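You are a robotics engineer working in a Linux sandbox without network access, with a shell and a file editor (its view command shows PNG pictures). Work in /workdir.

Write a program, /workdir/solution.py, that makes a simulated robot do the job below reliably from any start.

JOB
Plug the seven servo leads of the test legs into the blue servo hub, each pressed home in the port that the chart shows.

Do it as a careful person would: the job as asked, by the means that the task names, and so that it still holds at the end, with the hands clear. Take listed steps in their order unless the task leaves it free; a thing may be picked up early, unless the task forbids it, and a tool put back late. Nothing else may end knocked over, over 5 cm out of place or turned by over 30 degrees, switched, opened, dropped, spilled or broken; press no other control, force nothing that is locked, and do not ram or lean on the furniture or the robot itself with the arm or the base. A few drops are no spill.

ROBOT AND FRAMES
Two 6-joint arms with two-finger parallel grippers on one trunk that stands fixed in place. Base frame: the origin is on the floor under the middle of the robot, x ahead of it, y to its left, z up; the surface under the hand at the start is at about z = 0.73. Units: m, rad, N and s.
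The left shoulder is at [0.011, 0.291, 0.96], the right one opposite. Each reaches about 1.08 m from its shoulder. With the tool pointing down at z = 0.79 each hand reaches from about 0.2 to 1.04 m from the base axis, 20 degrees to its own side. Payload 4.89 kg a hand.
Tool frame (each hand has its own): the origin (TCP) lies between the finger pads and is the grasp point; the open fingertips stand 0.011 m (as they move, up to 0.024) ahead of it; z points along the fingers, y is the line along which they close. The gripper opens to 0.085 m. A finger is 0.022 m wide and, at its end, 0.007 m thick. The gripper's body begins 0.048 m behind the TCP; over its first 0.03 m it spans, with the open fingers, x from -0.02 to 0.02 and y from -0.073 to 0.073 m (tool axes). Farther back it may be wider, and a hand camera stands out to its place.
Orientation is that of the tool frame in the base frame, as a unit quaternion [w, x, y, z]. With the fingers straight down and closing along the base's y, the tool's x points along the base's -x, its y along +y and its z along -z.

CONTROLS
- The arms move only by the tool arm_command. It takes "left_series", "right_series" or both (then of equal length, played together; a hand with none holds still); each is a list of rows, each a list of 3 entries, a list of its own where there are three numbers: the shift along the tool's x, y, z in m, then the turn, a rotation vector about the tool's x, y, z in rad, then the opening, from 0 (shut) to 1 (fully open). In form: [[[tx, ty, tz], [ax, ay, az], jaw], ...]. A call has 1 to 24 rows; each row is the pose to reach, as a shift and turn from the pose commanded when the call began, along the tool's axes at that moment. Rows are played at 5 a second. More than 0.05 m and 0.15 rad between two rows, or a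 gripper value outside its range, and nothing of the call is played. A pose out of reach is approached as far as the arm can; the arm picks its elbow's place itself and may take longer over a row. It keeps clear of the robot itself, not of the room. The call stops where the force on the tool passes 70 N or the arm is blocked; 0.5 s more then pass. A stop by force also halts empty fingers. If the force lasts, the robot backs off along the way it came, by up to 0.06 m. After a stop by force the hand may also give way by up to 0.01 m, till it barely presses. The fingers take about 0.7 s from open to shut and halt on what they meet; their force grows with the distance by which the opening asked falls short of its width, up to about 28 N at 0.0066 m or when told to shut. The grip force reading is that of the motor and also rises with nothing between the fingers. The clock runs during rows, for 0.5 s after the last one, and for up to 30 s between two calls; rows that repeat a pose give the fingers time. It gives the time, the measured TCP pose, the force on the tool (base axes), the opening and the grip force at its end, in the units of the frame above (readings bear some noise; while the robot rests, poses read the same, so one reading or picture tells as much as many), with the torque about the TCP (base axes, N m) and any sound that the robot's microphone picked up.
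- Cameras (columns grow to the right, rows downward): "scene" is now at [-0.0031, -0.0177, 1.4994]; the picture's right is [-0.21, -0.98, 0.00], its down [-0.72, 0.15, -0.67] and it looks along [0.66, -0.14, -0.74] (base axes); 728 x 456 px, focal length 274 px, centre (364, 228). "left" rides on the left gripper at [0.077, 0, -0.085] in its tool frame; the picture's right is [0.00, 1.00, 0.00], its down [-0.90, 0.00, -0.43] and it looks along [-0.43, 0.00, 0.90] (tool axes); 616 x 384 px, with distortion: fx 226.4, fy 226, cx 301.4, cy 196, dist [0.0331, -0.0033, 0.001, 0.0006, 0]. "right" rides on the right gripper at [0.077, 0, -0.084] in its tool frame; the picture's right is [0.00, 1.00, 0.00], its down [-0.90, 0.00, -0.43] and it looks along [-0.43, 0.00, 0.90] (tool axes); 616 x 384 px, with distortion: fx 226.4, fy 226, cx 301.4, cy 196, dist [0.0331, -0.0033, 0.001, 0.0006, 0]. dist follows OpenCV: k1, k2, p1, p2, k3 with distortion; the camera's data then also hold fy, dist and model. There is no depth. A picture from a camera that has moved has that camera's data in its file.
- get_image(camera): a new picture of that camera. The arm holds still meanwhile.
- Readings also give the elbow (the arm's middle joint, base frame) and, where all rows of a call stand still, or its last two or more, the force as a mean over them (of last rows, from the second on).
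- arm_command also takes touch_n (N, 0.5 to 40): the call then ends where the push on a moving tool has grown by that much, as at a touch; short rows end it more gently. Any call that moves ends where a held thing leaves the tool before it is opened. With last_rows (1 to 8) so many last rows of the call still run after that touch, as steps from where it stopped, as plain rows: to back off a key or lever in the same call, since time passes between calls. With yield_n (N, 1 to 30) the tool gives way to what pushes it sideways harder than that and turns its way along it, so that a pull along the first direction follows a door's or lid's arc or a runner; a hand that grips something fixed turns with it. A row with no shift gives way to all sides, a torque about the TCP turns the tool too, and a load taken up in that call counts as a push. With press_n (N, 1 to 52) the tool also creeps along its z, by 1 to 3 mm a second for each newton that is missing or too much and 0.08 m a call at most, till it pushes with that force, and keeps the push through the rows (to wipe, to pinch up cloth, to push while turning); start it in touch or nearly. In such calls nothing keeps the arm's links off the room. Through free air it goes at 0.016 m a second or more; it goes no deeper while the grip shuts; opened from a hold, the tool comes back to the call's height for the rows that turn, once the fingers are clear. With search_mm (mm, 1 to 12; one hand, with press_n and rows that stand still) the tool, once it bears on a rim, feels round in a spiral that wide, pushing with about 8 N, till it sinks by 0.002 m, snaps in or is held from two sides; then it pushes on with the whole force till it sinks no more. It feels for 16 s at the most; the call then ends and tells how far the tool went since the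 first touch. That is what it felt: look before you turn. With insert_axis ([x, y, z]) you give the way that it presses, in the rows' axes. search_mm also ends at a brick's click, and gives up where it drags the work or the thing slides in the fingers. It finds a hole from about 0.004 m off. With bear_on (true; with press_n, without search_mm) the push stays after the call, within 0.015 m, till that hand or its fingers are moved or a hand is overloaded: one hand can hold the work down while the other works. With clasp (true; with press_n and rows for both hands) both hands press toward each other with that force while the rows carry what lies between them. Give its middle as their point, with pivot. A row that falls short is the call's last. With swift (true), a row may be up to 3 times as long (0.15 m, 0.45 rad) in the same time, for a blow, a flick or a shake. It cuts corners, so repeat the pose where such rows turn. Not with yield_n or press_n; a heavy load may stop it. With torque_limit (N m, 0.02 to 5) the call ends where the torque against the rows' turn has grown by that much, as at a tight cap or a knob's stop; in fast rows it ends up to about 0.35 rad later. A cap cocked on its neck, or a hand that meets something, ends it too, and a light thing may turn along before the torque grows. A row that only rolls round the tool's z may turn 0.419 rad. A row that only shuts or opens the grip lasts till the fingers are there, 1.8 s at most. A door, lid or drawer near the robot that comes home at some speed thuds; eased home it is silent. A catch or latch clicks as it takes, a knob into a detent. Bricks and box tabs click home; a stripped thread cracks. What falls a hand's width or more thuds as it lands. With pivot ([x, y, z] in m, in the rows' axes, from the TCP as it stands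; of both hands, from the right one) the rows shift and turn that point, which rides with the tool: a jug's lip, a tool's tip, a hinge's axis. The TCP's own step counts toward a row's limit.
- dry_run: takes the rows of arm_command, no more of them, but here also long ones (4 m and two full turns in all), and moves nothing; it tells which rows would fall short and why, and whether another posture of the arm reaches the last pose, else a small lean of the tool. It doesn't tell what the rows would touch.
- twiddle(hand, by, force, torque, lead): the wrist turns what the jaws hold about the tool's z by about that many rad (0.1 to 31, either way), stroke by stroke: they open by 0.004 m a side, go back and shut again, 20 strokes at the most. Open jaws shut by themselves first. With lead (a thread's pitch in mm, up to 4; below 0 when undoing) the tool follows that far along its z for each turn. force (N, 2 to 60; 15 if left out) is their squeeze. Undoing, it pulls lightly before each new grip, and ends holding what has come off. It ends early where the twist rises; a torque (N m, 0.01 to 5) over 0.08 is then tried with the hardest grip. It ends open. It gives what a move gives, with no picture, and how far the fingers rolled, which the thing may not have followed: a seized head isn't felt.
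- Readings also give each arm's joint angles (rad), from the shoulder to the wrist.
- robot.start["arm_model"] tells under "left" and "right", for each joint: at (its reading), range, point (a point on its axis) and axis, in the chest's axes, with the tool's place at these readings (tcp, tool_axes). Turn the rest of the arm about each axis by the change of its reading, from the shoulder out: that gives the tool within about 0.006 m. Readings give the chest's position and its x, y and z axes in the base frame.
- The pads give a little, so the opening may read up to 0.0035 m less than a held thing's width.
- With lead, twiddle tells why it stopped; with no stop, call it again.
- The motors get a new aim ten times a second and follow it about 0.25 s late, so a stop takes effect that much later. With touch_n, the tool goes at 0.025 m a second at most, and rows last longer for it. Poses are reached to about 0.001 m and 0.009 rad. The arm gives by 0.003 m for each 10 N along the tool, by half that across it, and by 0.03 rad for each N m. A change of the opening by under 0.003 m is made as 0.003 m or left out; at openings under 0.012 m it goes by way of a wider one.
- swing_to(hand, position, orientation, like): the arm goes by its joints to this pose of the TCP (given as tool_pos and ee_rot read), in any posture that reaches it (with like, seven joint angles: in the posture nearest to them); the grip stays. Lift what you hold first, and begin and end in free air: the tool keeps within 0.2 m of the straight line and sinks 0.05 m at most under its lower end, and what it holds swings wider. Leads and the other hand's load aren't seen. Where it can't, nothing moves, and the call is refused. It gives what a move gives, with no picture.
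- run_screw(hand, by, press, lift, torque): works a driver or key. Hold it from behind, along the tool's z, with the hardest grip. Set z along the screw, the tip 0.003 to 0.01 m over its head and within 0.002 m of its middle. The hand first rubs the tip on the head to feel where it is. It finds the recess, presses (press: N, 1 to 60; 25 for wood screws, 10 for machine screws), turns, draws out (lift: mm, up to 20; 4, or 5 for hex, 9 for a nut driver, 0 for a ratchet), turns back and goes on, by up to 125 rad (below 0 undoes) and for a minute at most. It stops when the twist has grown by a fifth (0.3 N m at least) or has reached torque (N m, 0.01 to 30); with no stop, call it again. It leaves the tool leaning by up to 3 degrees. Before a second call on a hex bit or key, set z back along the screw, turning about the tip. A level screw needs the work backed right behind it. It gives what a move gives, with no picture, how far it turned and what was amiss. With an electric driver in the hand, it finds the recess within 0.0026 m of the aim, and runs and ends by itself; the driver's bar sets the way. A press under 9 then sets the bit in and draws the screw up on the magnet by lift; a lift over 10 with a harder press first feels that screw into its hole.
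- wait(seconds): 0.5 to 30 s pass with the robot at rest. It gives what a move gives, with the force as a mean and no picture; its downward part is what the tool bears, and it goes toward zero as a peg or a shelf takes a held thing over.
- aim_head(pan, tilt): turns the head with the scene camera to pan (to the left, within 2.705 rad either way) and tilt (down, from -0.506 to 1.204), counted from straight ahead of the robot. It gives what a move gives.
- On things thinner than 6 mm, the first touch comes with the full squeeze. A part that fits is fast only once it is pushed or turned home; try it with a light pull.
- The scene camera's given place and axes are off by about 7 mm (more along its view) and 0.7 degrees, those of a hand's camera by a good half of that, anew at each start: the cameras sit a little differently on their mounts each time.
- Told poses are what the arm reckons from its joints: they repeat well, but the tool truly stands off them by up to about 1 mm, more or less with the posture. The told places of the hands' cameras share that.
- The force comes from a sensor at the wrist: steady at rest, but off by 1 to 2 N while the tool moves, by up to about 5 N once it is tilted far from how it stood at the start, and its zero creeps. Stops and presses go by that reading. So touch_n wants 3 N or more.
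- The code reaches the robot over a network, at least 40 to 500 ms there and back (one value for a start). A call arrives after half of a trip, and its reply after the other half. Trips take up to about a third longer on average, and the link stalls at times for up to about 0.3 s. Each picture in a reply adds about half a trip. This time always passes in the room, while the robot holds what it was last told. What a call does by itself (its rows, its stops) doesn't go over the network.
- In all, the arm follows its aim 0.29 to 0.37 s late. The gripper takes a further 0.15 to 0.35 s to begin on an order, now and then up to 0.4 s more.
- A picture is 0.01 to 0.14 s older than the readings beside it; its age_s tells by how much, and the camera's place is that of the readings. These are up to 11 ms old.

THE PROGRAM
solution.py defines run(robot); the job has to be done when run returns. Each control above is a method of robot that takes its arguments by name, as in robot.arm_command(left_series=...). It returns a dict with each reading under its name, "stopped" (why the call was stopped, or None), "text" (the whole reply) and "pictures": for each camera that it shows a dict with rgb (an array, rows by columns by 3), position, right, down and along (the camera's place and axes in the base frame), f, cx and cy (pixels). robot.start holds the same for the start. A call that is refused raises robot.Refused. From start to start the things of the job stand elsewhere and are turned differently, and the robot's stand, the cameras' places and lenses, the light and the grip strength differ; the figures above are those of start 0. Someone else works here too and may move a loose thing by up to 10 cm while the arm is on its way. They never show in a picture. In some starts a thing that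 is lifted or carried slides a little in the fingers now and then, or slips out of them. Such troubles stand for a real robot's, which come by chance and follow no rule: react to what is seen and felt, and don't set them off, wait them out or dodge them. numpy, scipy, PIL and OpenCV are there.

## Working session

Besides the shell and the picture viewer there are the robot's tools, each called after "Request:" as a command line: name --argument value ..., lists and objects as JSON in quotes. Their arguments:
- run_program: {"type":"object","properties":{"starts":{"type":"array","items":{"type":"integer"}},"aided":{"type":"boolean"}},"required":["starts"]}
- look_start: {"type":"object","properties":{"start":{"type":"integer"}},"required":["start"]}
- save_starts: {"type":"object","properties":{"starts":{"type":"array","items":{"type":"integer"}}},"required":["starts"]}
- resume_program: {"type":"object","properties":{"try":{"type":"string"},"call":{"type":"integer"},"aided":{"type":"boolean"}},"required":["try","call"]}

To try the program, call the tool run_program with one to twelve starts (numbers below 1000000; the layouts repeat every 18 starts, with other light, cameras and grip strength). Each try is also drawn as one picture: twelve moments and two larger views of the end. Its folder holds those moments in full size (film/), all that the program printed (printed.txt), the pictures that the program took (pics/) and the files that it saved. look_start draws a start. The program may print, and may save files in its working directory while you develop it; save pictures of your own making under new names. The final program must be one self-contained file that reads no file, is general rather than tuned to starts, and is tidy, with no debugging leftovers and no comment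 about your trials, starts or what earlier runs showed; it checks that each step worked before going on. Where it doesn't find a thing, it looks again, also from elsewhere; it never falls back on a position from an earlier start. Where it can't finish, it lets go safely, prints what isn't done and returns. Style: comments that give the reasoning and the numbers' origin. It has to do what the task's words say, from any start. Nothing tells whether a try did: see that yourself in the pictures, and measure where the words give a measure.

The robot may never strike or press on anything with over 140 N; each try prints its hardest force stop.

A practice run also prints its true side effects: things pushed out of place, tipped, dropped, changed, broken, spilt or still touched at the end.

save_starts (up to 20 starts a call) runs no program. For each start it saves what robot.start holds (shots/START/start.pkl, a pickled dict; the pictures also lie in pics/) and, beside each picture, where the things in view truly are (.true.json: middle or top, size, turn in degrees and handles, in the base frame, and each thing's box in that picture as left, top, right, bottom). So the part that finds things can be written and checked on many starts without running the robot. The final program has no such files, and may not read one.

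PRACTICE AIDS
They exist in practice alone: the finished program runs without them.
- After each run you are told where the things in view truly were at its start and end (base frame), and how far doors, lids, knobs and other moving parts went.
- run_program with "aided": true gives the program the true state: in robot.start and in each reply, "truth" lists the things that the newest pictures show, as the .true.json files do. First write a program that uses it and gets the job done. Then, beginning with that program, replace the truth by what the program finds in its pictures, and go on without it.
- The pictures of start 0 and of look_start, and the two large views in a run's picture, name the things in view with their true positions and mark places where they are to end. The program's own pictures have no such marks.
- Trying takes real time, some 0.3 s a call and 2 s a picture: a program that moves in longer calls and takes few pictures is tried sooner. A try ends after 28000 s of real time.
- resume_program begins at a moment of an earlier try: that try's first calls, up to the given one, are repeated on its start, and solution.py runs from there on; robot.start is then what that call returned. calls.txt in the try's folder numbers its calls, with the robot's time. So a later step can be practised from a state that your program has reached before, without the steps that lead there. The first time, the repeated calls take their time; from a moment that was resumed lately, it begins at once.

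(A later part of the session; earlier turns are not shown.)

```bash
cd /workdir && sed -n 1,330p solution.py
```

```text
"""Plug the seven servo leads into the hub ports that the chart shows.

Each hand's camera is first calibrated on the hub's sockets, and the chart is read. Every plug is
then found by fitting its shape to two pictures, taken in a leaning grip, stood upright over its
socket and pushed until it snaps in. A last look checks that all seven stand home.
"""
from itertools import islice, product

import cv2
import numpy as np
from scipy.optimize import least_squares
from scipy.spatial.transform import Rotation

MM = 0.001
UP = np.array([0.0, 0.0, 1.0])

# From the robot's description.
TABLE_Z = 0.73
FULL_OPEN = 85 * MM

# The parts' sizes, as measured in the hand cameras' pictures. Where they stand is found anew each time.
HUB_HEIGHT = 30 * MM
HUB_FRONT, HUB_BACK, HUB_HALF = 36 * MM, 22 * MM, 108 * MM      # its top, from the middle socket
PITCH = 28 * MM                                                 # from socket to socket
FRAME, HOLE = (16 * MM, 21 * MM), (7 * MM, 13 * MM)             # a socket: white frame, black hole
DIGIT_AHEAD = 25.5 * MM                                         # from a socket to its numeral
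THICK, WIDE, LONG = 11 * MM, 15 * MM, 22 * MM                   # a plug's body
NOSE, BOOT = 8 * MM, 7 * MM                                     # its pale nose and its black boot
PLATE = (110 * MM, 168 * MM, 12 * MM)                           # the wooden plate under the legs
TILE, TILE_PITCH = (51.5 * MM, 39 * MM), 48.4 * MM              # the chart's numeral tiles
SWATCH_BELOW, SWATCH_HEIGHT = 51.5 * MM, 72 * MM                # a swatch: under its tile, over the table
CHART_LEAN = np.radians(30)
NUMERAL_SCALE = 2.15                                            # the chart's numerals against the hub's

# The parts' colours in white light.
COLOURS = {"red": (189, 57, 54), "orange": (174, 90, 36), "yellow": (147, 123, 27), "green": (66, 153, 81),
           "blue": (48, 84, 165), "purple": (99, 63, 138), "white": (200, 200, 200)}
TINTS = dict(COLOURS, wood=(150, 125, 85))

# Scores of a plug's fit. Clutter can match a plug's outline by about a third, a half-hidden or
# white plug by about half, and a coloured plug in plain view by three quarters or more.
POOR_FIT, FAIR_FIT, SURE_FIT = 0.35, 0.45, 0.75


# ---------------------------------------------------------------- geometry

def turn(vector):
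    return Rotation.from_rotvec(np.asarray(vector, float)).as_matrix()


def rotvec(matrix):
    return Rotation.from_matrix(matrix).as_rotvec()


def pose(position, rotation=None):
    out = np.eye(4)
    out[:3, 3] = position
    if rotation is not None:
        out[:3, :3] = rotation
    return out


def apply(frame, points):
    return np.asarray(points, float) @ frame[:3, :3].T + frame[:3, 3]


def shifted(frame, offset):
    return pose(frame[:3, 3] + offset, frame[:3, :3])


def nudged(frame, step):
    """The frame after a shift (step[:3]) and a turn (step[3:]) in its own axes."""
    return frame @ pose(step[:3], turn(step[3:6]))


def facing(yaw, lean):
    """Axes with z straight down, then swung away from the robot by lean, then yawed."""
    return turn([0, 0, yaw]) @ turn([0, -lean, 0]) @ np.diag([-1.0, 1.0, -1.0])


def yaw_of(frame):
    """The yaw that facing was given, read off the y axis."""
    return np.arctan2(-frame[0, 1], frame[1, 1])


def between(a, b, share):
    swing = turn(share * rotvec(a[:3, :3].T @ b[:3, :3]))
    return pose(a[:3, 3] + share * (b[:3, 3] - a[:3, 3]), a[:3, :3] @ swing)


def gap(a, b):
    """Distance and angle between two poses."""
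    return (np.linalg.norm(a[:3, 3] - b[:3, 3]),
            np.linalg.norm(rotvec(a[:3, :3].T @ b[:3, :3])))


# ---------------------------------------------------------------- pictures

class View:
    """A picture with its lens. Its pose is the told one, corrected by the mount's error."""

    def __init__(self, picture, mount):
        self.rgb = np.ascontiguousarray(picture["rgb"]).astype(np.float32)
        # The bare table fills most of the picture above the fingers: it sets the white balance.
        table = np.median(self.rgb[:220:3, ::3].reshape(-1, 3), 0) + 1
        self.rgb *= table.mean() / table
        self.memo = {}
        axes = np.array([picture["right"], picture["down"], picture["along"]], float).T
        self.told = pose(picture["position"], Rotation.from_matrix(axes).as_matrix())
        self.mount = mount
        self.focal = np.array([picture["f"], picture.get("fy", picture["f"])], float)
        self.centre = np.array([picture["cx"], picture["cy"]], float)
        self.dist = np.array(picture.get("dist", np.zeros(5)), float)

    @property
    def pose(self):
        return nudged(self.told, self.mount)

    def project(self, points, camera=None):
        camera = self.pose if camera is None else camera
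        local = (np.asarray(points, float) - camera[:3, 3]) @ camera[:3, :3]
        depth = np.maximum(local[..., 2], MM)
        # Far outside the picture the lens polynomial folds back; the clip keeps such points out.
        x, y = np.clip(local[..., 0] / depth, -2, 2), np.clip(local[..., 1] / depth, -2, 2)
        k1, k2, p1, p2, k3 = self.dist
        r = x * x + y * y
        gain = 1 + r * (k1 + r * (k2 + r * k3))
        return np.stack([x * gain + 2 * p1 * x * y + p2 * (r + 2 * x * x),
                         y * gain + p1 * (r + 2 * y * y) + 2 * p2 * x * y], -1) * self.focal + self.centre

    def sample(self, pixels, image=None, how=cv2.INTER_CUBIC):
        pixels = np.asarray(pixels, np.float32)
        image = self.rgb if image is None else image
        return cv2.remap(image, pixels[..., 0], pixels[..., 1], how, borderMode=cv2.BORDER_REPLICATE)

    def inside(self, pixels, margin=2):
        rows, columns = self.rgb.shape[:2]
        return ((pixels[..., 0] >= margin) & (pixels[..., 0] < columns - margin)
                & (pixels[..., 1] >= margin) & (pixels[..., 1] < rows - margin))

    def flatten(self, frame, half_x, half_y, step):
        """The frame's xy plane as a map (rows along x, columns along y), and the map's points."""
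        x, y = grid(half_x, half_y, step)
        points = apply(frame, np.stack([x, y, 0 * x], -1))
        return self.sample(self.project(points)), points


def grid(half_x, half_y, step):
    rows, columns = int(round(half_x / step)), int(round(half_y / step))
    return np.meshgrid(np.arange(-rows, rows + 1) * step, np.arange(-columns, columns + 1) * step, indexing="ij")


def grey(rgb):
    return rgb.mean(-1).astype(np.float32)


def soft_box(x, y, half_x, half_y, step):
    """A rectangle on a grid, with edges that fade over one grid step."""
    return np.clip((half_x - abs(x)) / step + 0.5, 0, 1) * np.clip((half_y - abs(y)) / step + 0.5, 0, 1)


def vertex(before, peak, after):
    """Where the parabola through three neighbouring samples peaks, in samples from the middle one."""
    return 0.5 * (before - after) / np.minimum(before - 2 * peak + after, -1e-9)


def match(image, pattern, floor):
    """Normalised correlation; floor is the contrast under which a patch counts as blank."""
    pattern = (pattern - pattern.mean()).astype(np.float32)
    image = (image - image.mean()).astype(np.float32)
    ones = np.ones_like(pattern) / pattern.size
    mean = cv2.matchTemplate(image, ones, cv2.TM_CCORR)
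    variance = np.maximum(cv2.matchTemplate(image * image, ones, cv2.TM_CCORR) - mean * mean, 0)
    return (cv2.matchTemplate(image, pattern, cv2.TM_CCORR)
            / (pattern.size * pattern.std() * np.sqrt(variance + floor * floor)))


# ---------------------------------------------------------------- the hub
# Hub frame: origin in the middle socket's mouth, x away from the numerals, y along the row, z up.

def port_places(hub):
    """The sockets' mouths from left to right."""
    return apply(hub, [[0, (3 - k) * PITCH, 0] for k in range(7)])


def table_of(hub):
    return hub[2, 3] - HUB_HEIGHT


def buried(hub, points):
    """Whether any of the points lies within the hub or under the table."""
    x, y, z = apply(np.linalg.inv(hub), points).T
    return (z < np.where((-HUB_FRONT < x) & (x < HUB_BACK) & (abs(y) < HUB_HALF), 0, -HUB_HEIGHT)).any()


def port_pattern(x, y, step):
    return soft_box(x, y, FRAME[0] / 2, FRAME[1] / 2, step) - soft_box(x, y, HOLE[0] / 2, HOLE[1] / 2, step)


def find_hub(view):
    """(score, pose) of the best match of the hub's top anywhere on the table."""
    # The map spans the arms' reach, 0.2 to 1 m ahead. The pattern is a dark top with pale frames and numerals.
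    step = 2 * MM
    flat, points = view.flatten(pose([0.6, 0, TABLE_Z + HUB_HEIGHT]), 0.4, 0.6, step)
    flat = np.sqrt(np.maximum(grey(flat), 0))
    x, y = grid(HUB_FRONT + 2 * MM, HUB_HALF + 6 * MM, step / 2)
    pattern = 0.6 * (1 - soft_box(x + (HUB_FRONT - HUB_BACK) / 2, y, (HUB_FRONT + HUB_BACK) / 2, HUB_HALF, step))
    for k in range(-3, 4):
        pattern += port_pattern(x, y - k * PITCH, step)
        pattern += 0.5 * soft_box(x + DIGIT_AHEAD, y - k * PITCH, 9 * MM, 6 * MM, step)
    pattern = cv2.GaussianBlur(pattern.astype(np.float32), (0, 0), 1.5)[::2, ::2]
    middle = (np.array(flat.shape[::-1]) - 1) / 2
    best = (-1.0, None)
    for degrees in np.arange(-30, 30.1, 1.5):
        spin = cv2.getRotationMatrix2D(tuple(middle), -degrees, 1)
        fit = match(cv2.warpAffine(flat, spin, flat.shape[::-1]), pattern, 0.3)
        _, score, _, corner = cv2.minMaxLoc(fit)
        if score > best[0]:
            column, row = np.array(corner) + (np.array(pattern.shape[::-1]) - 1) / 2 - middle
            axes = turn([0, 0, np.radians(degrees)])
            best = (score, pose(points.mean((0, 1)) + axes @ [row * step, column * step, 0], axes))
    return best


def socket_fit(view, mouth, reach, step):
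    """How well an empty socket matches at each shift from this mouth, and whether all of that is in view."""
    half_x, half_y = FRAME[0] / 2 + 2.5 * MM, FRAME[1] / 2 + 2.5 * MM
    pattern = port_pattern(*grid(half_x, half_y, step), step).astype(np.float32)
    flat, points = view.flatten(mouth, half_x + reach, half_y + reach, step)
    return (match(grey(flat), cv2.GaussianBlur(pattern, (0, 0), 0.5 * MM / step), 4),
            view.inside(view.project(points[::20, ::20])).all())


def vacant(views, hub, index):
    """Whether a view shows the socket empty. A pale plug, shaded in the middle, mimics that up to 0.7."""
    mouth = pose(port_places(hub)[index], hub[:3, :3])
    return any(socket_fit(view, mouth, 2 * MM, 0.5 * MM)[0].max() > 0.8 for view in views)


def see_ports(view, hub, reach):
    """{index: pixel} of the empty sockets that show clearly within reach of where they are expected."""
    step, seen = 0.25 * MM, {}
    for index, place in enumerate(port_places(hub)):
        mouth = pose(place, hub[:3, :3])
        fit, in_view = socket_fit(view, mouth, reach, step)
        row, column = np.unravel_index(np.argmax(fit), fit.shape)
        if fit[row, column] > 0.85 and in_view and 0 < row < fit.shape[0] - 1 and 0 < column < fit.shape[1] - 1:
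            x = row + vertex(*fit[row - 1:row + 2, column]) - (fit.shape[0] - 1) / 2
            y = column + vertex(*fit[row, column - 1:column + 2]) - (fit.shape[1] - 1) / 2
            seen[index] = view.project(apply(mouth, [x * step, y * step, 0]))
    return seen


def calibrate(views, hub):
    """Fit the hub's pose and the camera mount's error (in place) to the sockets in these views.

    Gives the hub, the number of sockets used and their typical miss in pixels.
    """
    mount = views[0].mount
    # The first reach covers the mount's stated error; each fit then allows a closer search.
    for reach in (9 * MM, 3 * MM, 2 * MM):
        seen = [(view, see_ports(view, hub, reach)) for view in views]
        seen = [(view, list(ports), np.array(list(ports.values()))) for view, ports in seen if ports]
        if not seen:
            return hub, 0, np.inf

        def moved(x):
            return nudged(hub, np.r_[x[:3], 0, 0, x[3]])

        def misses(x):
            places = port_places(moved(x))
            return np.concatenate([(view.project(places[which], nudged(view.told, x[4:])) - pixels).ravel()
                                   for view, which, pixels in seen])

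        def cost(x):
            # Weighed as 0.4 px for a socket against the mount's stated 4 mm and 0.5 degrees.
            return np.r_[misses(x) / 0.4, x[4:7] / (4 * MM), x[7:] / 0.01]

        x = least_squares(cost, np.r_[np.zeros(4), mount], loss="soft_l1", x_scale=MM).x
        count, miss = sum(len(which) for _, which, _ in seen), np.median(abs(misses(x)))
        hub, mount[:] = moved(x), x[4:]
    return hub, count, miss


# ---------------------------------------------------------------- the plugs
# Plug frame: origin where the nose leaves the body, z along the nose, x out of a broad face.

CHROMA = np.array([[1, -1, 0], [1, 1, -2]]) / np.sqrt([[2], [6]])


def chroma(rgb):
    """Colour without its brightness: a point of the plane with grey at the origin."""
    rgb = np.asarray(rgb, np.float32)
    return (rgb @ CHROMA.T / (rgb.sum(-1, keepdims=True) + 15)).astype(np.float32)


def unlikeness(rgb, colour):
    """How far off a colour is; shade and glare change its strength, so hue counts more."""
    seen, wanted = chroma(rgb), chroma(COLOURS[colour])
    if colour == "white":
        return np.linalg.norm(seen, axis=-1)
    along = wanted / np.linalg.norm(wanted)
    return np.hypot(seen @ [-along[1], along[0]], 0.5 * (seen - wanted) @ along)


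def colour_of(rgb):
    return np.array(list(COLOURS))[np.argmin([unlikeness(rgb, colour) for colour in COLOURS], 0)]


def colour_map(view, colour):
    """How much of the colour each pixel holds. Hues over 27 degrees off, the neighbours', give none."""
    if colour is None or colour == "white":
        return grey(view.rgb)
    along = chroma(TINTS[colour]) / np.linalg.norm(chroma(TINTS[colour]))
    seen = view.rgb @ CHROMA.T
    return np.maximum(seen @ along - 2 * abs(seen @ [-along[1], along[0]]), 0).astype(np.float32)


def slopes(view, colour, blur):
    """The colour map's gradient, evened out so that a clear edge gives about 1 in sun and in shade."""
    if (colour, blur) not in view.memo:
        image = cv2.GaussianBlur(colour_map(view, colour), (0, 0), blur)
        slope = np.dstack([cv2.Sobel(image, cv2.CV_32F, 1, 0), cv2.Sobel(image, cv2.CV_32F, 0, 1)]) / 8
        power = cv2.GaussianBlur((slope ** 2).sum(-1), (0, 0), 2.5 * blur)
        grain = (1 + 0.025 * cv2.GaussianBlur(grey(view.rgb), (0, 0), 4)) / blur
        view.memo[colour, blur] = slope / np.sqrt(2 * power + grain ** 2)[..., None]
    return view.memo[colour, blur]


def loops(corners, pieces):
```

Request:
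run_program --starts '[48,49,50,51,52,53,54,55,56,57,58,59]' --aided false

```text
start 48: the program ran to its end; ended at 541 s after 285 calls; force stops 0; side effects: none; picture: runs/037_start48/film.png
truly, at the start (base frame, m): red lead middle [0.733, 0.18, 0.759]; red plug middle [0.615, 0.315, 0.735], turned 85.0 degrees; yellow lead middle [0.721, 0.153, 0.747]; yellow plug middle [0.611, 0.226, 0.735], turned 97.0 degrees; blue lead middle [0.665, 0.107, 0.735]; blue plug middle [0.531, 0.152, 0.735], turned 95.0 degrees; white lead middle [0.724, -0.021, 0.779]; white plug middle [0.685, 0.024, 0.735], turned 8.0 degrees; green lead middle [0.698, -0.119, 0.735]; green plug middle [0.587, -0.154, 0.735], turned 83.0 degrees; orange lead middle [0.718, -0.159, 0.747]; orange plug middle [0.613, -0.254, 0.735], turned 85.0 degrees; purple lead middle [0.699, -0.172, 0.76]; purple plug middle [0.544, -0.278, 0.735], turned 95.0 degrees; port chart middle [0.903, 0.289, 0.815], turned -84.0 degrees; mini servo middle [0.692, -0.46, 0.749], turned -82.0 degrees
truly, at the end (base frame, m): red lead middle [0.706, 0.097, 0.784]; red plug middle [0.606, 0.055, 0.771], turned 91.0 degrees; yellow lead middle [0.656, 0.034, 0.777]; yellow plug middle [0.606, -0.056, 0.77], turned 90.0 degrees; blue lead middle [0.683, 0.089, 0.766]; blue plug middle [0.606, 0.084, 0.77], turned 90.0 degrees; white lead middle [0.682, -0.03, 0.813]; white plug middle [0.607, -0.027, 0.771], turned 90.0 degrees; green lead middle [0.669, -0.038, 0.779]; green plug middle [0.606, 0.026, 0.771], turned 89.0 degrees; orange lead middle [0.691, -0.103, 0.776]; orange plug middle [0.606, -0.084, 0.771], turned 90.0 degrees; purple lead middle [0.68, -0.078, 0.785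]; purple plug middle [0.606, 0.0, 0.77], turned 89.0 degrees; mini servo middle [0.576, -0.46, 0.749], turned -99.0 degrees; mini servo middle [0.57, -0.535, 0.749], turned -84.0 degrees
All seven leads are plugged in.

start 49: the program ran to its end; ended at 64 s after 48 calls; force stops 0; side effects: none; picture: runs/037_start49/film.png
truly, at the start (base frame, m): red lead middle [0.752, 0.084, 0.76]; red plug middle [0.622, 0.228, 0.735], turned 93.0 degrees; yellow lead middle [0.732, 0.047, 0.748]; yellow plug middle [0.59, 0.117, 0.735], turned 90.0 degrees; blue lead middle [0.747, 0.02, 0.735]; blue plug middle [0.644, 0.077, 0.735], turned 87.0 degrees; white lead middle [0.767, -0.099, 0.779]; white plug middle [0.74, -0.034, 0.735], turned -2.0 degrees; green lead middle [0.729, -0.221, 0.735]; green plug middle [0.607, -0.285, 0.735], turned 84.0 degrees; orange lead middle [0.733, -0.253, 0.748]; orange plug middle [0.604, -0.351, 0.735], turned 97.0 degrees; purple lead middle [0.787, -0.277, 0.759]; purple plug middle [0.668, -0.389, 0.735], turned 82.0 degrees; mini servo middle [0.626, -0.56, 0.749], turned -99.0 degrees; mini servo middle [0.684, -0.56, 0.749], turned -78.0 degrees
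truly, at the end (base frame, m): red lead middle [0.752, 0.084, 0.76]; red plug middle [0.622, 0.228, 0.735], turned 93.0 degrees; yellow lead middle [0.732, 0.047, 0.748]; yellow plug middle [0.59, 0.117, 0.735], turned 90.0 degrees; blue lead middle [0.747, 0.02, 0.735]; blue plug middle [0.644, 0.077, 0.735], turned 87.0 degrees; white lead middle [0.767, -0.099, 0.779]; white plug middle [0.74, -0.034, 0.735], turned -2.0 degrees; green lead middle [0.729, -0.221, 0.735]; green plug middle [0.607, -0.285, 0.735], turned 84.0 degrees; orange lead middle [0.733, -0.253, 0.748]; orange plug middle [0.604, -0.351, 0.735], turned 97.0 degrees; purple lead middle [0.787, -0.277, 0.759]; purple plug middle [0.668, -0.389, 0.735], turned 82.0 degrees; mini servo middle [0.626, -0.56, 0.749], turned -99.0 degrees; mini servo middle [0.684, -0.56, 0.749], turned -78.0 degrees
Cannot go on: the chart cannot be read
Not pressed home: red, orange, yellow, green, blue, purple, white

start 50: the program ran to its end; ended at 556 s after 266 calls; force stops 0; side effects: none; picture: runs/037_start50/film.png
truly, at the start (base frame, m): red lead middle [0.714, 0.133, 0.759]; red plug middle [0.585, 0.267, 0.735], turned 91.0 degrees; yellow lead middle [0.712, 0.109, 0.747]; yellow plug middle [0.605, 0.207, 0.735], turned 95.0 degrees; blue lead middle [0.667, 0.063, 0.735]; blue plug middle [0.537, 0.128, 0.735], turned 88.0 degrees; white lead middle [0.711, -0.077, 0.78]; white plug middle [0.669, -0.034, 0.735], turned -1.0 degrees; green lead middle [0.674, -0.172, 0.736]; green plug middle [0.553, -0.254, 0.735], turned 89.0 degrees; orange lead middle [0.702, -0.206, 0.747]; orange plug middle [0.583, -0.299, 0.735], turned 91.0 degrees; purple lead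 middle [0.723, -0.227, 0.759]; purple plug middle [0.586, -0.337, 0.735], turned 83.0 degrees; mini servo middle [0.576, -0.51, 0.749], turned -99.0 degrees; mini servo middle [0.634, -0.51, 0.749], turned -78.0 degrees
truly, at the end (base frame, m): red lead middle [0.709, 0.044, 0.787]; red plug middle [0.606, 0.005, 0.771], turned 90.0 degrees; yellow lead middle [0.656, -0.016, 0.792]; yellow plug middle [0.606, -0.106, 0.77], turned 90.0 degrees; blue lead middle [0.685, 0.037, 0.77]; blue plug middle [0.606, 0.034, 0.77], turned 90.0 degrees; white lead middle [0.683, -0.074, 0.815]; white plug middle [0.607, -0.077, 0.771], turned 90.0 degrees; green lead middle [0.676, -0.079, 0.776]; green plug middle [0.606, -0.023, 0.771], turned 90.0 degrees; orange lead middle [0.692, -0.155, 0.774]; orange plug middle [0.606, -0.135, 0.771], turned 91.0 degrees; purple lead middle [0.68, -0.127, 0.784]; purple plug middle [0.606, -0.05, 0.77], turned 90.0 degrees; mini servo middle [0.576, -0.51, 0.749], turned -99.0 degrees; mini servo middle [0.634, -0.51, 0.749], turned -78.0 degrees
All seven leads are plugged in.

start 51: the program ran to its end; ended at 487 s after 278 calls; force stops 0; side effects: none; picture: runs/037_start51/film.png
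truly, at the start (base frame, m): red lead middle [0.704, 0.173, 0.759]; red plug middle [0.552, 0.278, 0.735], turned 96.0 degrees; yellow lead middle [0.699, 0.153, 0.747]; yellow plug middle [0.575, 0.237, 0.735], turned 86.0 degrees; blue lead middle [0.676, 0.118, 0.735]; blue plug middle [0.551, 0.177, 0.735], turned 95.0 degrees; white lead middle [0.707, -0.022, 0.78]; white plug middle [0.666, 0.026, 0.735], turned -5.0 degrees; green lead middle [0.695, -0.128, 0.735]; green plug middle [0.585, -0.196, 0.735], turned 86.0 degrees; orange lead middle [0.71, -0.156, 0.747]; orange plug middle [0.597, -0.245, 0.735], turned 89.0 degrees; purple lead middle [0.707, -0.186, 0.761]; purple plug middle [0.574, -0.322, 0.735], turned 85.0 degrees; mini servo middle [0.576, -0.46, 0.749], turned -99.0 degrees; mini servo middle [0.634, -0.46, 0.749], turned -78.0 degrees
truly, at the end (base frame, m): red lead middle [0.713, 0.095, 0.784]; red plug middle [0.606, 0.055, 0.771], turned 91.0 degrees; yellow lead middle [0.655, 0.033, 0.779]; yellow plug middle [0.606, -0.056, 0.77], turned 90.0 degrees; blue lead middle [0.684, 0.089, 0.768]; blue plug middle [0.606, 0.084, 0.771], turned 90.0 degrees; white lead middle [0.682, -0.023, 0.813]; white plug middle [0.606, -0.027, 0.771], turned 90.0 degrees; green lead middle [0.672, -0.032, 0.778]; green plug middle [0.606, 0.028, 0.771], turned 89.0 degrees; orange lead middle [0.692, -0.105, 0.774]; orange plug middle [0.606, -0.085, 0.771], turned 91.0 degrees; purple lead middle [0.69, -0.075, 0.787]; purple plug middle [0.606, 0.0, 0.77], turned 90.0 degrees; mini servo middle [0.576, -0.46, 0.749], turned -99.0 degrees; mini servo middle [0.57, -0.535, 0.749], turned -84.0 degrees
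blue plug: it stands proud; drawing it out again
All seven leads are plugged in.

start 52: the program ran to its end; ended at 539 s after 274 calls; force stops 0; side effects: none; picture: runs/037_start52/film.png
truly, at the start (base frame, m): red lead middle [0.73, 0.182, 0.759]; red plug middle [0.611, 0.324, 0.735], turned 83.0 degrees; yellow lead middle [0.693, 0.147, 0.747]; yellow plug middle [0.561, 0.212, 0.735], turned 90.0 degrees; blue lead middle [0.677, 0.118, 0.735]; blue plug middle [0.552, 0.179, 0.735], turned 89.0 degrees; white lead middle [0.709, -0.003, 0.779]; white plug middle [0.673, 0.058, 0.735], turned -4.0 degrees; green lead middle [0.691, -0.123, 0.735]; green plug middle [0.575, -0.183, 0.735], turned 90.0 degrees; orange lead middle [0.707, -0.151, 0.747]; orange plug middle [0.588, -0.225, 0.735], turned 91.0 degrees; purple lead middle [0.734, -0.177, 0.759]; purple plug middle [0.611, -0.294, 0.735], turned 90.0 degrees; mini servo middle [0.576, -0.46, 0.749], turned -99.0 degrees; port chart middle [0.922, 0.176, 0.815], turned -78.0 degrees
truly, at the end (base frame, m): red lead middle [0.711, 0.094, 0.785]; red plug middle [0.606, 0.055, 0.771], turned 91.0 degrees; yellow lead middle [0.655, 0.034, 0.779]; yellow plug middle [0.607, -0.056, 0.771], turned 90.0 degrees; blue lead middle [0.685, 0.089, 0.769]; blue plug middle [0.606, 0.084, 0.77], turned 90.0 degrees; white lead middle [0.682, -0.024, 0.811]; white plug middle [0.606, -0.027, 0.771], turned 89.0 degrees; green lead middle [0.671, -0.033, 0.778]; green plug middle [0.606, 0.028, 0.771], turned 89.0 degrees; orange lead middle [0.691, -0.106, 0.772]; orange plug middle [0.606, -0.085, 0.771], turned 91.0 degrees; purple lead middle [0.683, -0.077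, 0.785]; purple plug middle [0.606, 0.0, 0.77], turned 90.0 degrees; mini servo middle [0.576, -0.46, 0.749], turned -99.0 degrees; mini servo middle [0.57, -0.535, 0.749], turned -84.0 degrees
All seven leads are plugged in.

start 53: the program ran to its end; ended at 489 s after 278 calls; force stops 0; side effects: none; picture: runs/037_start53/film.png
truly, at the start (base frame, m): red lead middle [0.741, 0.171, 0.758]; red plug middle [0.616, 0.279, 0.735], turned 85.0 degrees; yellow lead middle [0.707, 0.149, 0.747]; yellow plug middle [0.584, 0.221, 0.735], turned 83.0 degrees; blue lead middle [0.664, 0.108, 0.735]; blue plug middle [0.53, 0.162, 0.735], turned 91.0 degrees; white lead middle [0.707, 0.0, 0.78]; white plug middle [0.661, 0.063, 0.735], turned 5.0 degrees; green lead middle [0.67, -0.11, 0.735]; green plug middle [0.538, -0.16, 0.735], turned 92.0 degrees; orange lead middle [0.679, -0.148, 0.747]; orange plug middle [0.542, -0.228, 0.735], turned 93.0 degrees; purple lead middle [0.723, -0.175, 0.759]; purple plug middle [0.586, -0.278, 0.735], turned 87.0 degrees; port chart middle [0.843, 0.296, 0.815], turned -87.0 degrees; mini servo middle [0.576, -0.46, 0.749], turned -99.0 degrees
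truly, at the end (base frame, m): red lead middle [0.706, 0.098, 0.782]; red plug middle [0.606, 0.056, 0.771], turned 91.0 degrees; yellow lead middle [0.655, 0.033, 0.778]; yellow plug middle [0.606, -0.056, 0.77], turned 90.0 degrees; blue lead middle [0.681, 0.089, 0.763]; blue plug middle [0.606, 0.084, 0.77], turned 90.0 degrees; white lead middle [0.681, -0.027, 0.81]; white plug middle [0.606, -0.028, 0.771], turned 90.0 degrees; green lead middle [0.671, -0.034, 0.774]; green plug middle [0.606, 0.027, 0.771], turned 90.0 degrees; orange lead middle [0.684, -0.107, 0.773]; orange plug middle [0.606, -0.084, 0.771], turned 91.0 degrees; purple lead middle [0.692, -0.077, 0.784]; purple plug middle [0.606, 0.0, 0.77], turned 90.0 degrees; mini servo middle [0.576, -0.46, 0.749], turned -99.0 degrees; mini servo middle [0.57, -0.535, 0.749], turned -84.0 degrees
All seven leads are plugged in.

start 54: the program ran to its end; ended at 472 s after 266 calls; force stops 0; side effects: none; picture: runs/037_start54/film.png
truly, at the start (base frame, m): red lead middle [0.703, 0.027, 0.759]; red plug middle [0.556, 0.147, 0.735], turned 91.0 degrees; yellow lead middle [0.688, -0.002, 0.747]; yellow plug middle [0.555, 0.065, 0.735], turned 90.0 degrees; blue lead middle [0.674, -0.04, 0.735]; blue plug middle [0.545, -0.005, 0.735], turned 92.0 degrees; white lead middle [0.722, -0.17, 0.779]; white plug middle [0.682, -0.124, 0.735], turned 8.0 degrees; green lead middle [0.711, -0.272, 0.735]; green plug middle [0.607, -0.322, 0.735], turned 95.0 degrees; orange lead middle [0.717, -0.303, 0.747]; orange plug middle [0.606, -0.386, 0.735], turned 93.0 degrees; purple lead middle [0.722, -0.328, 0.759]; purple plug middle [0.585, -0.445, 0.735], turned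 87.0 degrees; mini servo middle [0.576, -0.61, 0.749], turned -99.0 degrees; mini servo middle [0.634, -0.61, 0.749], turned -78.0 degrees
truly, at the end (base frame, m): red lead middle [0.708, -0.052, 0.784]; red plug middle [0.606, -0.094, 0.771], turned 90.0 degrees; yellow lead middle [0.655, -0.116, 0.778]; yellow plug middle [0.606, -0.206, 0.77], turned 90.0 degrees; blue lead middle [0.684, -0.059, 0.766]; blue plug middle [0.606, -0.066, 0.77], turned 90.0 degrees; white lead middle [0.68, -0.179, 0.812]; white plug middle [0.606, -0.178, 0.771], turned 90.0 degrees; green lead middle [0.667, -0.185, 0.778]; green plug middle [0.606, -0.122, 0.771], turned 88.0 degrees; orange lead middle [0.69, -0.255, 0.773]; orange plug middle [0.606, -0.234, 0.77], turned 90.0 degrees; purple lead middle [0.686, -0.227, 0.785]; purple plug middle [0.606, -0.15, 0.771], turned 90.0 degrees; mini servo middle [0.576, -0.61, 0.749], turned -99.0 degrees; mini servo middle [0.634, -0.61, 0.749], turned -78.0 degrees
All seven leads are plugged in.

start 55: the program ran to its end; ended at 556 s after 266 calls; force stops 0; side effects: none; picture: runs/037_start55/film.png
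truly, at the start (base frame, m): red lead middle [0.661, 0.186, 0.761]; red plug middle [0.531, 0.322, 0.735], turned 96.0 degrees; yellow lead middle [0.661, 0.155, 0.747]; yellow plug middle [0.549, 0.244, 0.735], turned 86.0 degrees; blue lead middle [0.619, 0.117, 0.735]; blue plug middle [0.491, 0.186, 0.735], turned 96.0 degrees; white lead middle [0.668, -0.034, 0.781]; white plug middle [0.635, 0.003, 0.735], turned -6.0 degrees; green lead middle [0.624, -0.111, 0.735]; green plug middle [0.495, -0.153, 0.735], turned 88.0 degrees; orange lead middle [0.633, -0.147, 0.747]; orange plug middle [0.497, -0.214, 0.735], turned 85.0 degrees; purple lead middle [0.66, -0.173, 0.759]; purple plug middle [0.511, -0.288, 0.735], turned 97.0 degrees; mini servo middle [0.642, -0.46, 0.749], turned -82.0 degrees; port chart middle [0.79, 0.302, 0.815], turned -90.0 degrees
truly, at the end (base frame, m): red lead middle [0.659, 0.094, 0.787]; red plug middle [0.556, 0.056, 0.771], turned 90.0 degrees; yellow lead middle [0.605, 0.034, 0.777]; yellow plug middle [0.556, -0.056, 0.77], turned 90.0 degrees; blue lead middle [0.635, 0.086, 0.77]; blue plug middle [0.556, 0.084, 0.77], turned 90.0 degrees; white lead middle [0.632, -0.029, 0.813]; white plug middle [0.556, -0.027, 0.771], turned 89.0 degrees; green lead middle [0.622, -0.034, 0.778]; green plug middle [0.556, 0.028, 0.771], turned 89.0 degrees; orange lead middle [0.638, -0.106, 0.773]; orange plug middle [0.556, -0.084, 0.771], turned 91.0 degrees; purple lead middle [0.631, -0.078, 0.785]; purple plug middle [0.556, 0.0, 0.77], turned 90.0 degrees; mini servo middle [0.526, -0.46, 0.749], turned -99.0 degrees; mini servo middle [0.584, -0.46, 0.749], turned -78.0 degrees
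All seven leads are plugged in.

start 56: the program ran to its end; ended at 518 s after 273 calls; force stops 0; side effects: none; picture: runs/037_start56/film.png
truly, at the start (base frame, m): red lead middle [0.662, 0.026, 0.759]; red plug middle [0.516, 0.137, 0.735], turned 96.0 degrees; yellow lead middle [0.663, 0.003, 0.747]; yellow plug middle [0.55, 0.08, 0.735], turned 89.0 degrees; blue lead middle [0.643, -0.026, 0.735]; blue plug middle [0.53, 0.03, 0.735], turned 98.0 degrees; white lead middle [0.675, -0.151, 0.779]; white plug middle [0.644, -0.088, 0.735], turned 8.0 degrees; green lead middle [0.609, -0.262, 0.737]; green plug middle [0.479, -0.34, 0.735], turned 86.0 degrees; orange lead middle [0.667, -0.293, 0.747]; orange plug middle [0.548, -0.352, 0.735], turned 98.0 degrees; purple lead middle [0.665, -0.334, 0.76]; purple plug middle [0.532, -0.463, 0.735], turned 85.0 degrees; port chart middle [0.841, 0.177, 0.815], turned -69.0 degrees; mini servo middle [0.584, -0.61, 0.749], turned -78.0 degrees
truly, at the end (base frame, m): red lead middle [0.662, -0.054, 0.784]; red plug middle [0.556, -0.094, 0.771], turned 90.0 degrees; yellow lead middle [0.605, -0.116, 0.778]; yellow plug middle [0.557, -0.206, 0.771], turned 90.0 degrees; blue lead middle [0.634, -0.061, 0.768]; blue plug middle [0.556, -0.066, 0.77], turned 90.0 degrees; white lead middle [0.633, -0.174, 0.812]; white plug middle [0.556, -0.176, 0.771], turned 90.0 degrees; green lead middle [0.624, -0.169, 0.783]; green plug middle [0.556, -0.123, 0.771], turned 90.0 degrees; orange lead middle [0.639, -0.258, 0.769]; orange plug middle [0.556, -0.235, 0.771], turned 91.0 degrees; purple lead middle [0.637, -0.227, 0.785]; purple plug middle [0.556, -0.15, 0.77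], turned 90.0 degrees; mini servo middle [0.526, -0.61, 0.749], turned -99.0 degrees; mini servo middle [0.584, -0.61, 0.749], turned -78.0 degrees
All seven leads are plugged in.

start 57: the program ran to its end; ended at 492 s after 267 calls; force stops 0; side effects: none; picture: runs/037_start57/film.png
truly, at the start (base frame, m): red lead middle [0.656, 0.077, 0.759]; red plug middle [0.51, 0.203, 0.735], turned 84.0 degrees; yellow lead middle [0.626, 0.055, 0.748]; yellow plug middle [0.499, 0.155, 0.735], turned 95.0 degrees; blue lead middle [0.633, 0.019, 0.735]; blue plug middle [0.511, 0.075, 0.735], turned 85.0 degrees; white lead middle [0.677, -0.104, 0.779]; white plug middle [0.649, -0.043, 0.735], turned 6.0 degrees; green lead middle [0.629, -0.216, 0.735]; green plug middle [0.503, -0.265, 0.735], turned 90.0 degrees; orange lead middle [0.656, -0.248, 0.747]; orange plug middle [0.533, -0.313, 0.735], turned 89.0 degrees; purple lead middle [0.686, -0.276, 0.759]; purple plug middle [0.565, -0.385, 0.735], turned 83.0 degrees; port chart middle [0.787, 0.271, 0.815], turned -87.0 degrees; mini servo middle [0.526, -0.56, 0.749], turned -99.0 degrees
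truly, at the end (base frame, m): red lead middle [0.661, -0.003, 0.783]; red plug middle [0.556, -0.044, 0.771], turned 91.0 degrees; yellow lead middle [0.613, -0.075, 0.776]; yellow plug middle [0.556, -0.156, 0.77], turned 91.0 degrees; blue lead middle [0.635, -0.009, 0.766]; blue plug middle [0.556, -0.016, 0.77], turned 91.0 degrees; white lead middle [0.63, -0.128, 0.812]; white plug middle [0.556, -0.126, 0.771], turned 90.0 degrees; green lead middle [0.62, -0.135, 0.777]; green plug middle [0.556, -0.072, 0.771], turned 90.0 degrees; orange lead middle [0.641, -0.206, 0.771]; orange plug middle [0.556, -0.185, 0.771], turned 92.0 degrees; purple lead middle [0.633, -0.177, 0.784]; purple plug middle [0.556, -0.1, 0.771], turned 90.0 degrees; mini servo middle [0.526, -0.56, 0.749], turned -99.0 degrees; mini servo middle [0.584, -0.56, 0.749], turned -78.0 degrees
All seven leads are plugged in.

start 58: the program ran to its end; ended at 579 s after 266 calls; force stops 0; side effects: none; picture: runs/037_start58/film.png
truly, at the start (base frame, m): red lead middle [0.736, 0.07, 0.758]; red plug middle [0.605, 0.167, 0.735], turned 90.0 degrees; yellow lead middle [0.693, 0.051, 0.747]; yellow plug middle [0.564, 0.129, 0.735], turned 90.0 degrees; blue lead middle [0.66, 0.01, 0.736]; blue plug middle [0.528, 0.086, 0.735], turned 83.0 degrees; white lead middle [0.711, -0.1, 0.779]; white plug middle [0.671, -0.036, 0.735], turned 4.0 degrees; green lead middle [0.7, -0.223, 0.735]; green plug middle [0.589, -0.274, 0.735], turned 91.0 degrees; orange lead middle [0.722, -0.254, 0.747]; orange plug middle [0.615, -0.339, 0.735], turned 96.0 degrees; purple lead middle [0.703, -0.281, 0.76]; purple plug middle [0.564, -0.409, 0.735], turned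 84.0 degrees; port chart middle [0.837, 0.202, 0.815], turned -86.0 degrees; mini servo middle [0.576, -0.56, 0.749], turned -99.0 degrees
truly, at the end (base frame, m): red lead middle [0.707, -0.001, 0.781]; red plug middle [0.606, -0.044, 0.771], turned 91.0 degrees; yellow lead middle [0.653, -0.065, 0.782]; yellow plug middle [0.606, -0.156, 0.77], turned 90.0 degrees; blue lead middle [0.68, -0.011, 0.762]; blue plug middle [0.606, -0.016, 0.77], turned 90.0 degrees; white lead middle [0.681, -0.125, 0.812]; white plug middle [0.606, -0.127, 0.771], turned 90.0 degrees; green lead middle [0.669, -0.136, 0.778]; green plug middle [0.606, -0.073, 0.771], turned 89.0 degrees; orange lead middle [0.69, -0.207, 0.772]; orange plug middle [0.606, -0.185, 0.771], turned 91.0 degrees; purple lead middle [0.688, -0.176, 0.786]; purple plug middle [0.606, -0.1, 0.77], turned 90.0 degrees; mini servo middle [0.576, -0.56, 0.749], turned -99.0 degrees; mini servo middle [0.634, -0.56, 0.749], turned -78.0 degrees
All seven leads are plugged in.

start 59: the program ran to its end; ended at 474 s after 265 calls; force stops 0; side effects: none; picture: runs/037_start59/film.png
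truly, at the start (base frame, m): red lead middle [0.711, 0.178, 0.759]; red plug middle [0.567, 0.301, 0.735], turned 87.0 degrees; yellow lead middle [0.716, 0.154, 0.747]; yellow plug middle [0.61, 0.239, 0.735], turned 91.0 degrees; blue lead middle [0.665, 0.122, 0.738]; blue plug middle [0.542, 0.211, 0.735], turned 89.0 degrees; white lead middle [0.707, 0.0, 0.779]; white plug middle [0.66, 0.062, 0.735], turned 7.0 degrees; green lead middle [0.659, -0.115, 0.738]; green plug middle [0.531, -0.198, 0.736], turned 94.0 degrees; orange lead middle [0.671, -0.152, 0.748]; orange plug middle [0.54, -0.256, 0.735], turned 93.0 degrees; purple lead middle [0.696, -0.178, 0.759]; purple plug middle [0.552, -0.314, 0.735], turned 98.0 degrees; mini servo middle [0.576, -0.46, 0.749], turned -99.0 degrees; port chart middle [0.866, 0.334, 0.815], turned -77.0 degrees
truly, at the end (base frame, m): red lead middle [0.713, 0.097, 0.783]; red plug middle [0.606, 0.056, 0.771], turned 91.0 degrees; yellow lead middle [0.655, 0.033, 0.777]; yellow plug middle [0.606, -0.056, 0.77], turned 90.0 degrees; blue lead middle [0.682, 0.086, 0.764]; blue plug middle [0.606, 0.084, 0.77], turned 90.0 degrees; white lead middle [0.684, -0.027, 0.812]; white plug middle [0.608, -0.027, 0.771], turned 90.0 degrees; green lead middle [0.674, -0.02, 0.788]; green plug middle [0.606, 0.027, 0.771], turned 89.0 degrees; orange lead middle [0.686, -0.102, 0.778]; orange plug middle [0.606, -0.085, 0.771], turned 90.0 degrees; purple lead middle [0.699, -0.074, 0.785]; purple plug middle [0.606, 0.0, 0.77], turned 90.0 degrees; mini servo middle [0.576, -0.46, 0.749], turned -99.0 degrees; mini servo middle [0.57, -0.535, 0.749], turned -84.0 degrees
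All seven leads are plugged in.
```

View /workdir/runs/037_start49/film.png

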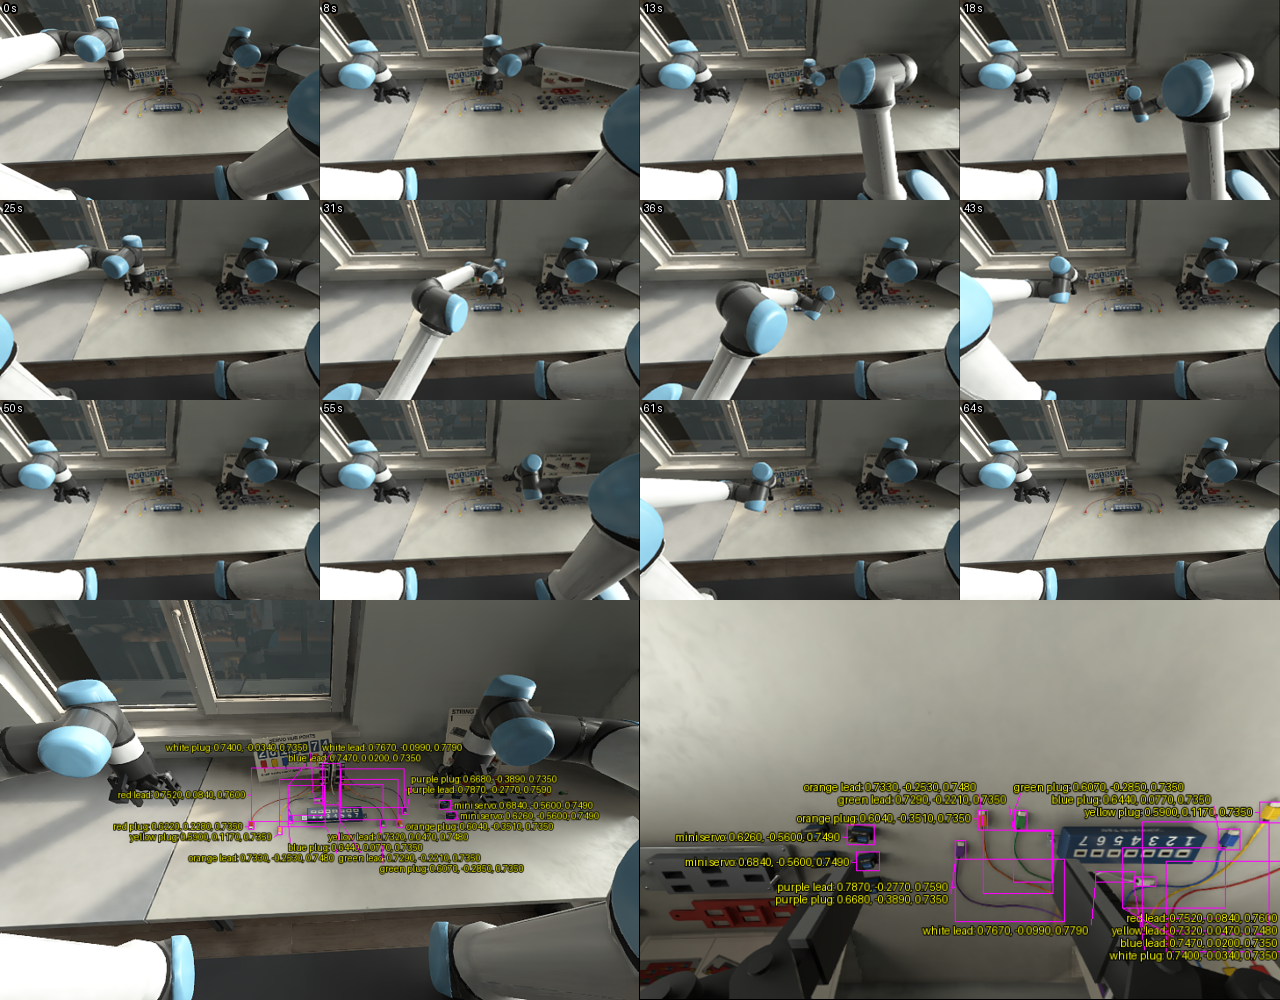

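```bash
cd /workdir && ls runs/037_start49 runs/037_start49/pics && cat runs/037_start49/calls.txt | cut -c1-160 && ls src && grep -n "chart" solution.py
```

```text
runs/037_start49:
calls.txt
film
film.png
pics
printed.txt
solution.py

runs/037_start49/pics:
000_left.json
000_left.png
000_right.json
000_right.png
000_scene.json
000_scene.png
005_right.json
005_right.png
008_right.json
008_right.png
012_right.json
012_right.png
015_right.json
015_right.png
019_right.json
019_right.png
023_left.json
023_left.png
028_left.json
028_left.png
031_left.json
031_left.png
035_left.json
035_left.png
039_left.json
039_left.png
041_left.json
041_left.png
044_left.json
044_left.png
046_left.json
046_left.png
050_right.json
050_right.png
053_right.json
053_right.png
057_left.json
057_left.png
1 2.7 s arm_command
2 4.5 s arm_command
3 7.6 s arm_command
4 7.7 s get_image
5 8.4 s dry_run
6 10.4 s arm_command
7 10.5 s get_image
8 10.6 s dry_run
9 12.7 s arm_command
10 12.8 s get_image
11 12.9 s dry_run
12 15.4 s arm_command
13 15.5 s get_image
14 15.6 s dry_run
15 18.3 s arm_command
16 18.3 s get_image
17 22.4 s arm_command
18 25.5 s arm_command
19 25.5 s get_image
20 26.2 s dry_run
21 26.3 s dry_run
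22 26.4 s dry_run
23 28.8 s arm_command
24 28.9 s get_image
25 29.0 s dry_run
26 30.3 s arm_command
27 30.4 s get_image
28 30.5 s dry_run
29 33.0 s arm_command
30 33.1 s get_image
31 33.2 s dry_run
32 35.9 s arm_command
33 35.9 s get_image
34 40.6 s arm_command
35 40.6 s get_image
36 42.8 s arm_command
37 42.9 s get_image
38 45.6 s arm_command
39 45.7 s get_image
40 49.7 s arm_command
41 52.2 s arm_command
42 52.2 s get_image
43 54.8 s arm_command
44 54.9 s get_image
45 57.6 s arm_command
46 60.5 s arm_command
47 60.6 s get_image
48 63.8 s arm_command
a_base.py
b_hub.py
c_plug.py
d_chart.py
e_arm.py
f_job.py
1:"""Plug the seven servo leads into the hub ports that the chart shows.
3:Each hand's camera is first calibrated on the hub's sockets, and the chart is read. Every plug is
30:TILE, TILE_PITCH = (51.5 * MM, 39 * MM), 48.4 * MM              # the chart's numeral tiles
33:NUMERAL_SCALE = 2.15                                            # the chart's numerals against the hub's
545:# ---------------------------------------------------------------- the legs and the chart
563:def find_chart(view, middle, table):
592:def read_chart(view, chart, numerals):
595:    The chart is set in the hub's typeface, so its numerals are matched against the hub's own.
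599:        tile = chart @ pose([0, k * TILE_PITCH, 0])
848:        self.ports = {}     # colour: socket index, from the chart
935:    def meet_chart(self, numerals):
936:        """Look along the back of the table till the chart can be read."""
941:            score, chart = find_chart(view, apply(self.hub, [0.3, y, 0]), arm.table)
942:            self.ports = score > 0.6 and read_chart(view, chart, numerals) or {}
945:                self.furniture.append(box(chart, [-0.15, -0.195, -0.1], [0.08, 0.195, 0.015]))
947:        raise Mishap("the chart cannot be read")
950:        """Find hub, legs and chart, and note where the plugs lie."""
961:        self.meet_chart(hub_numerals(views, self.hub))
```

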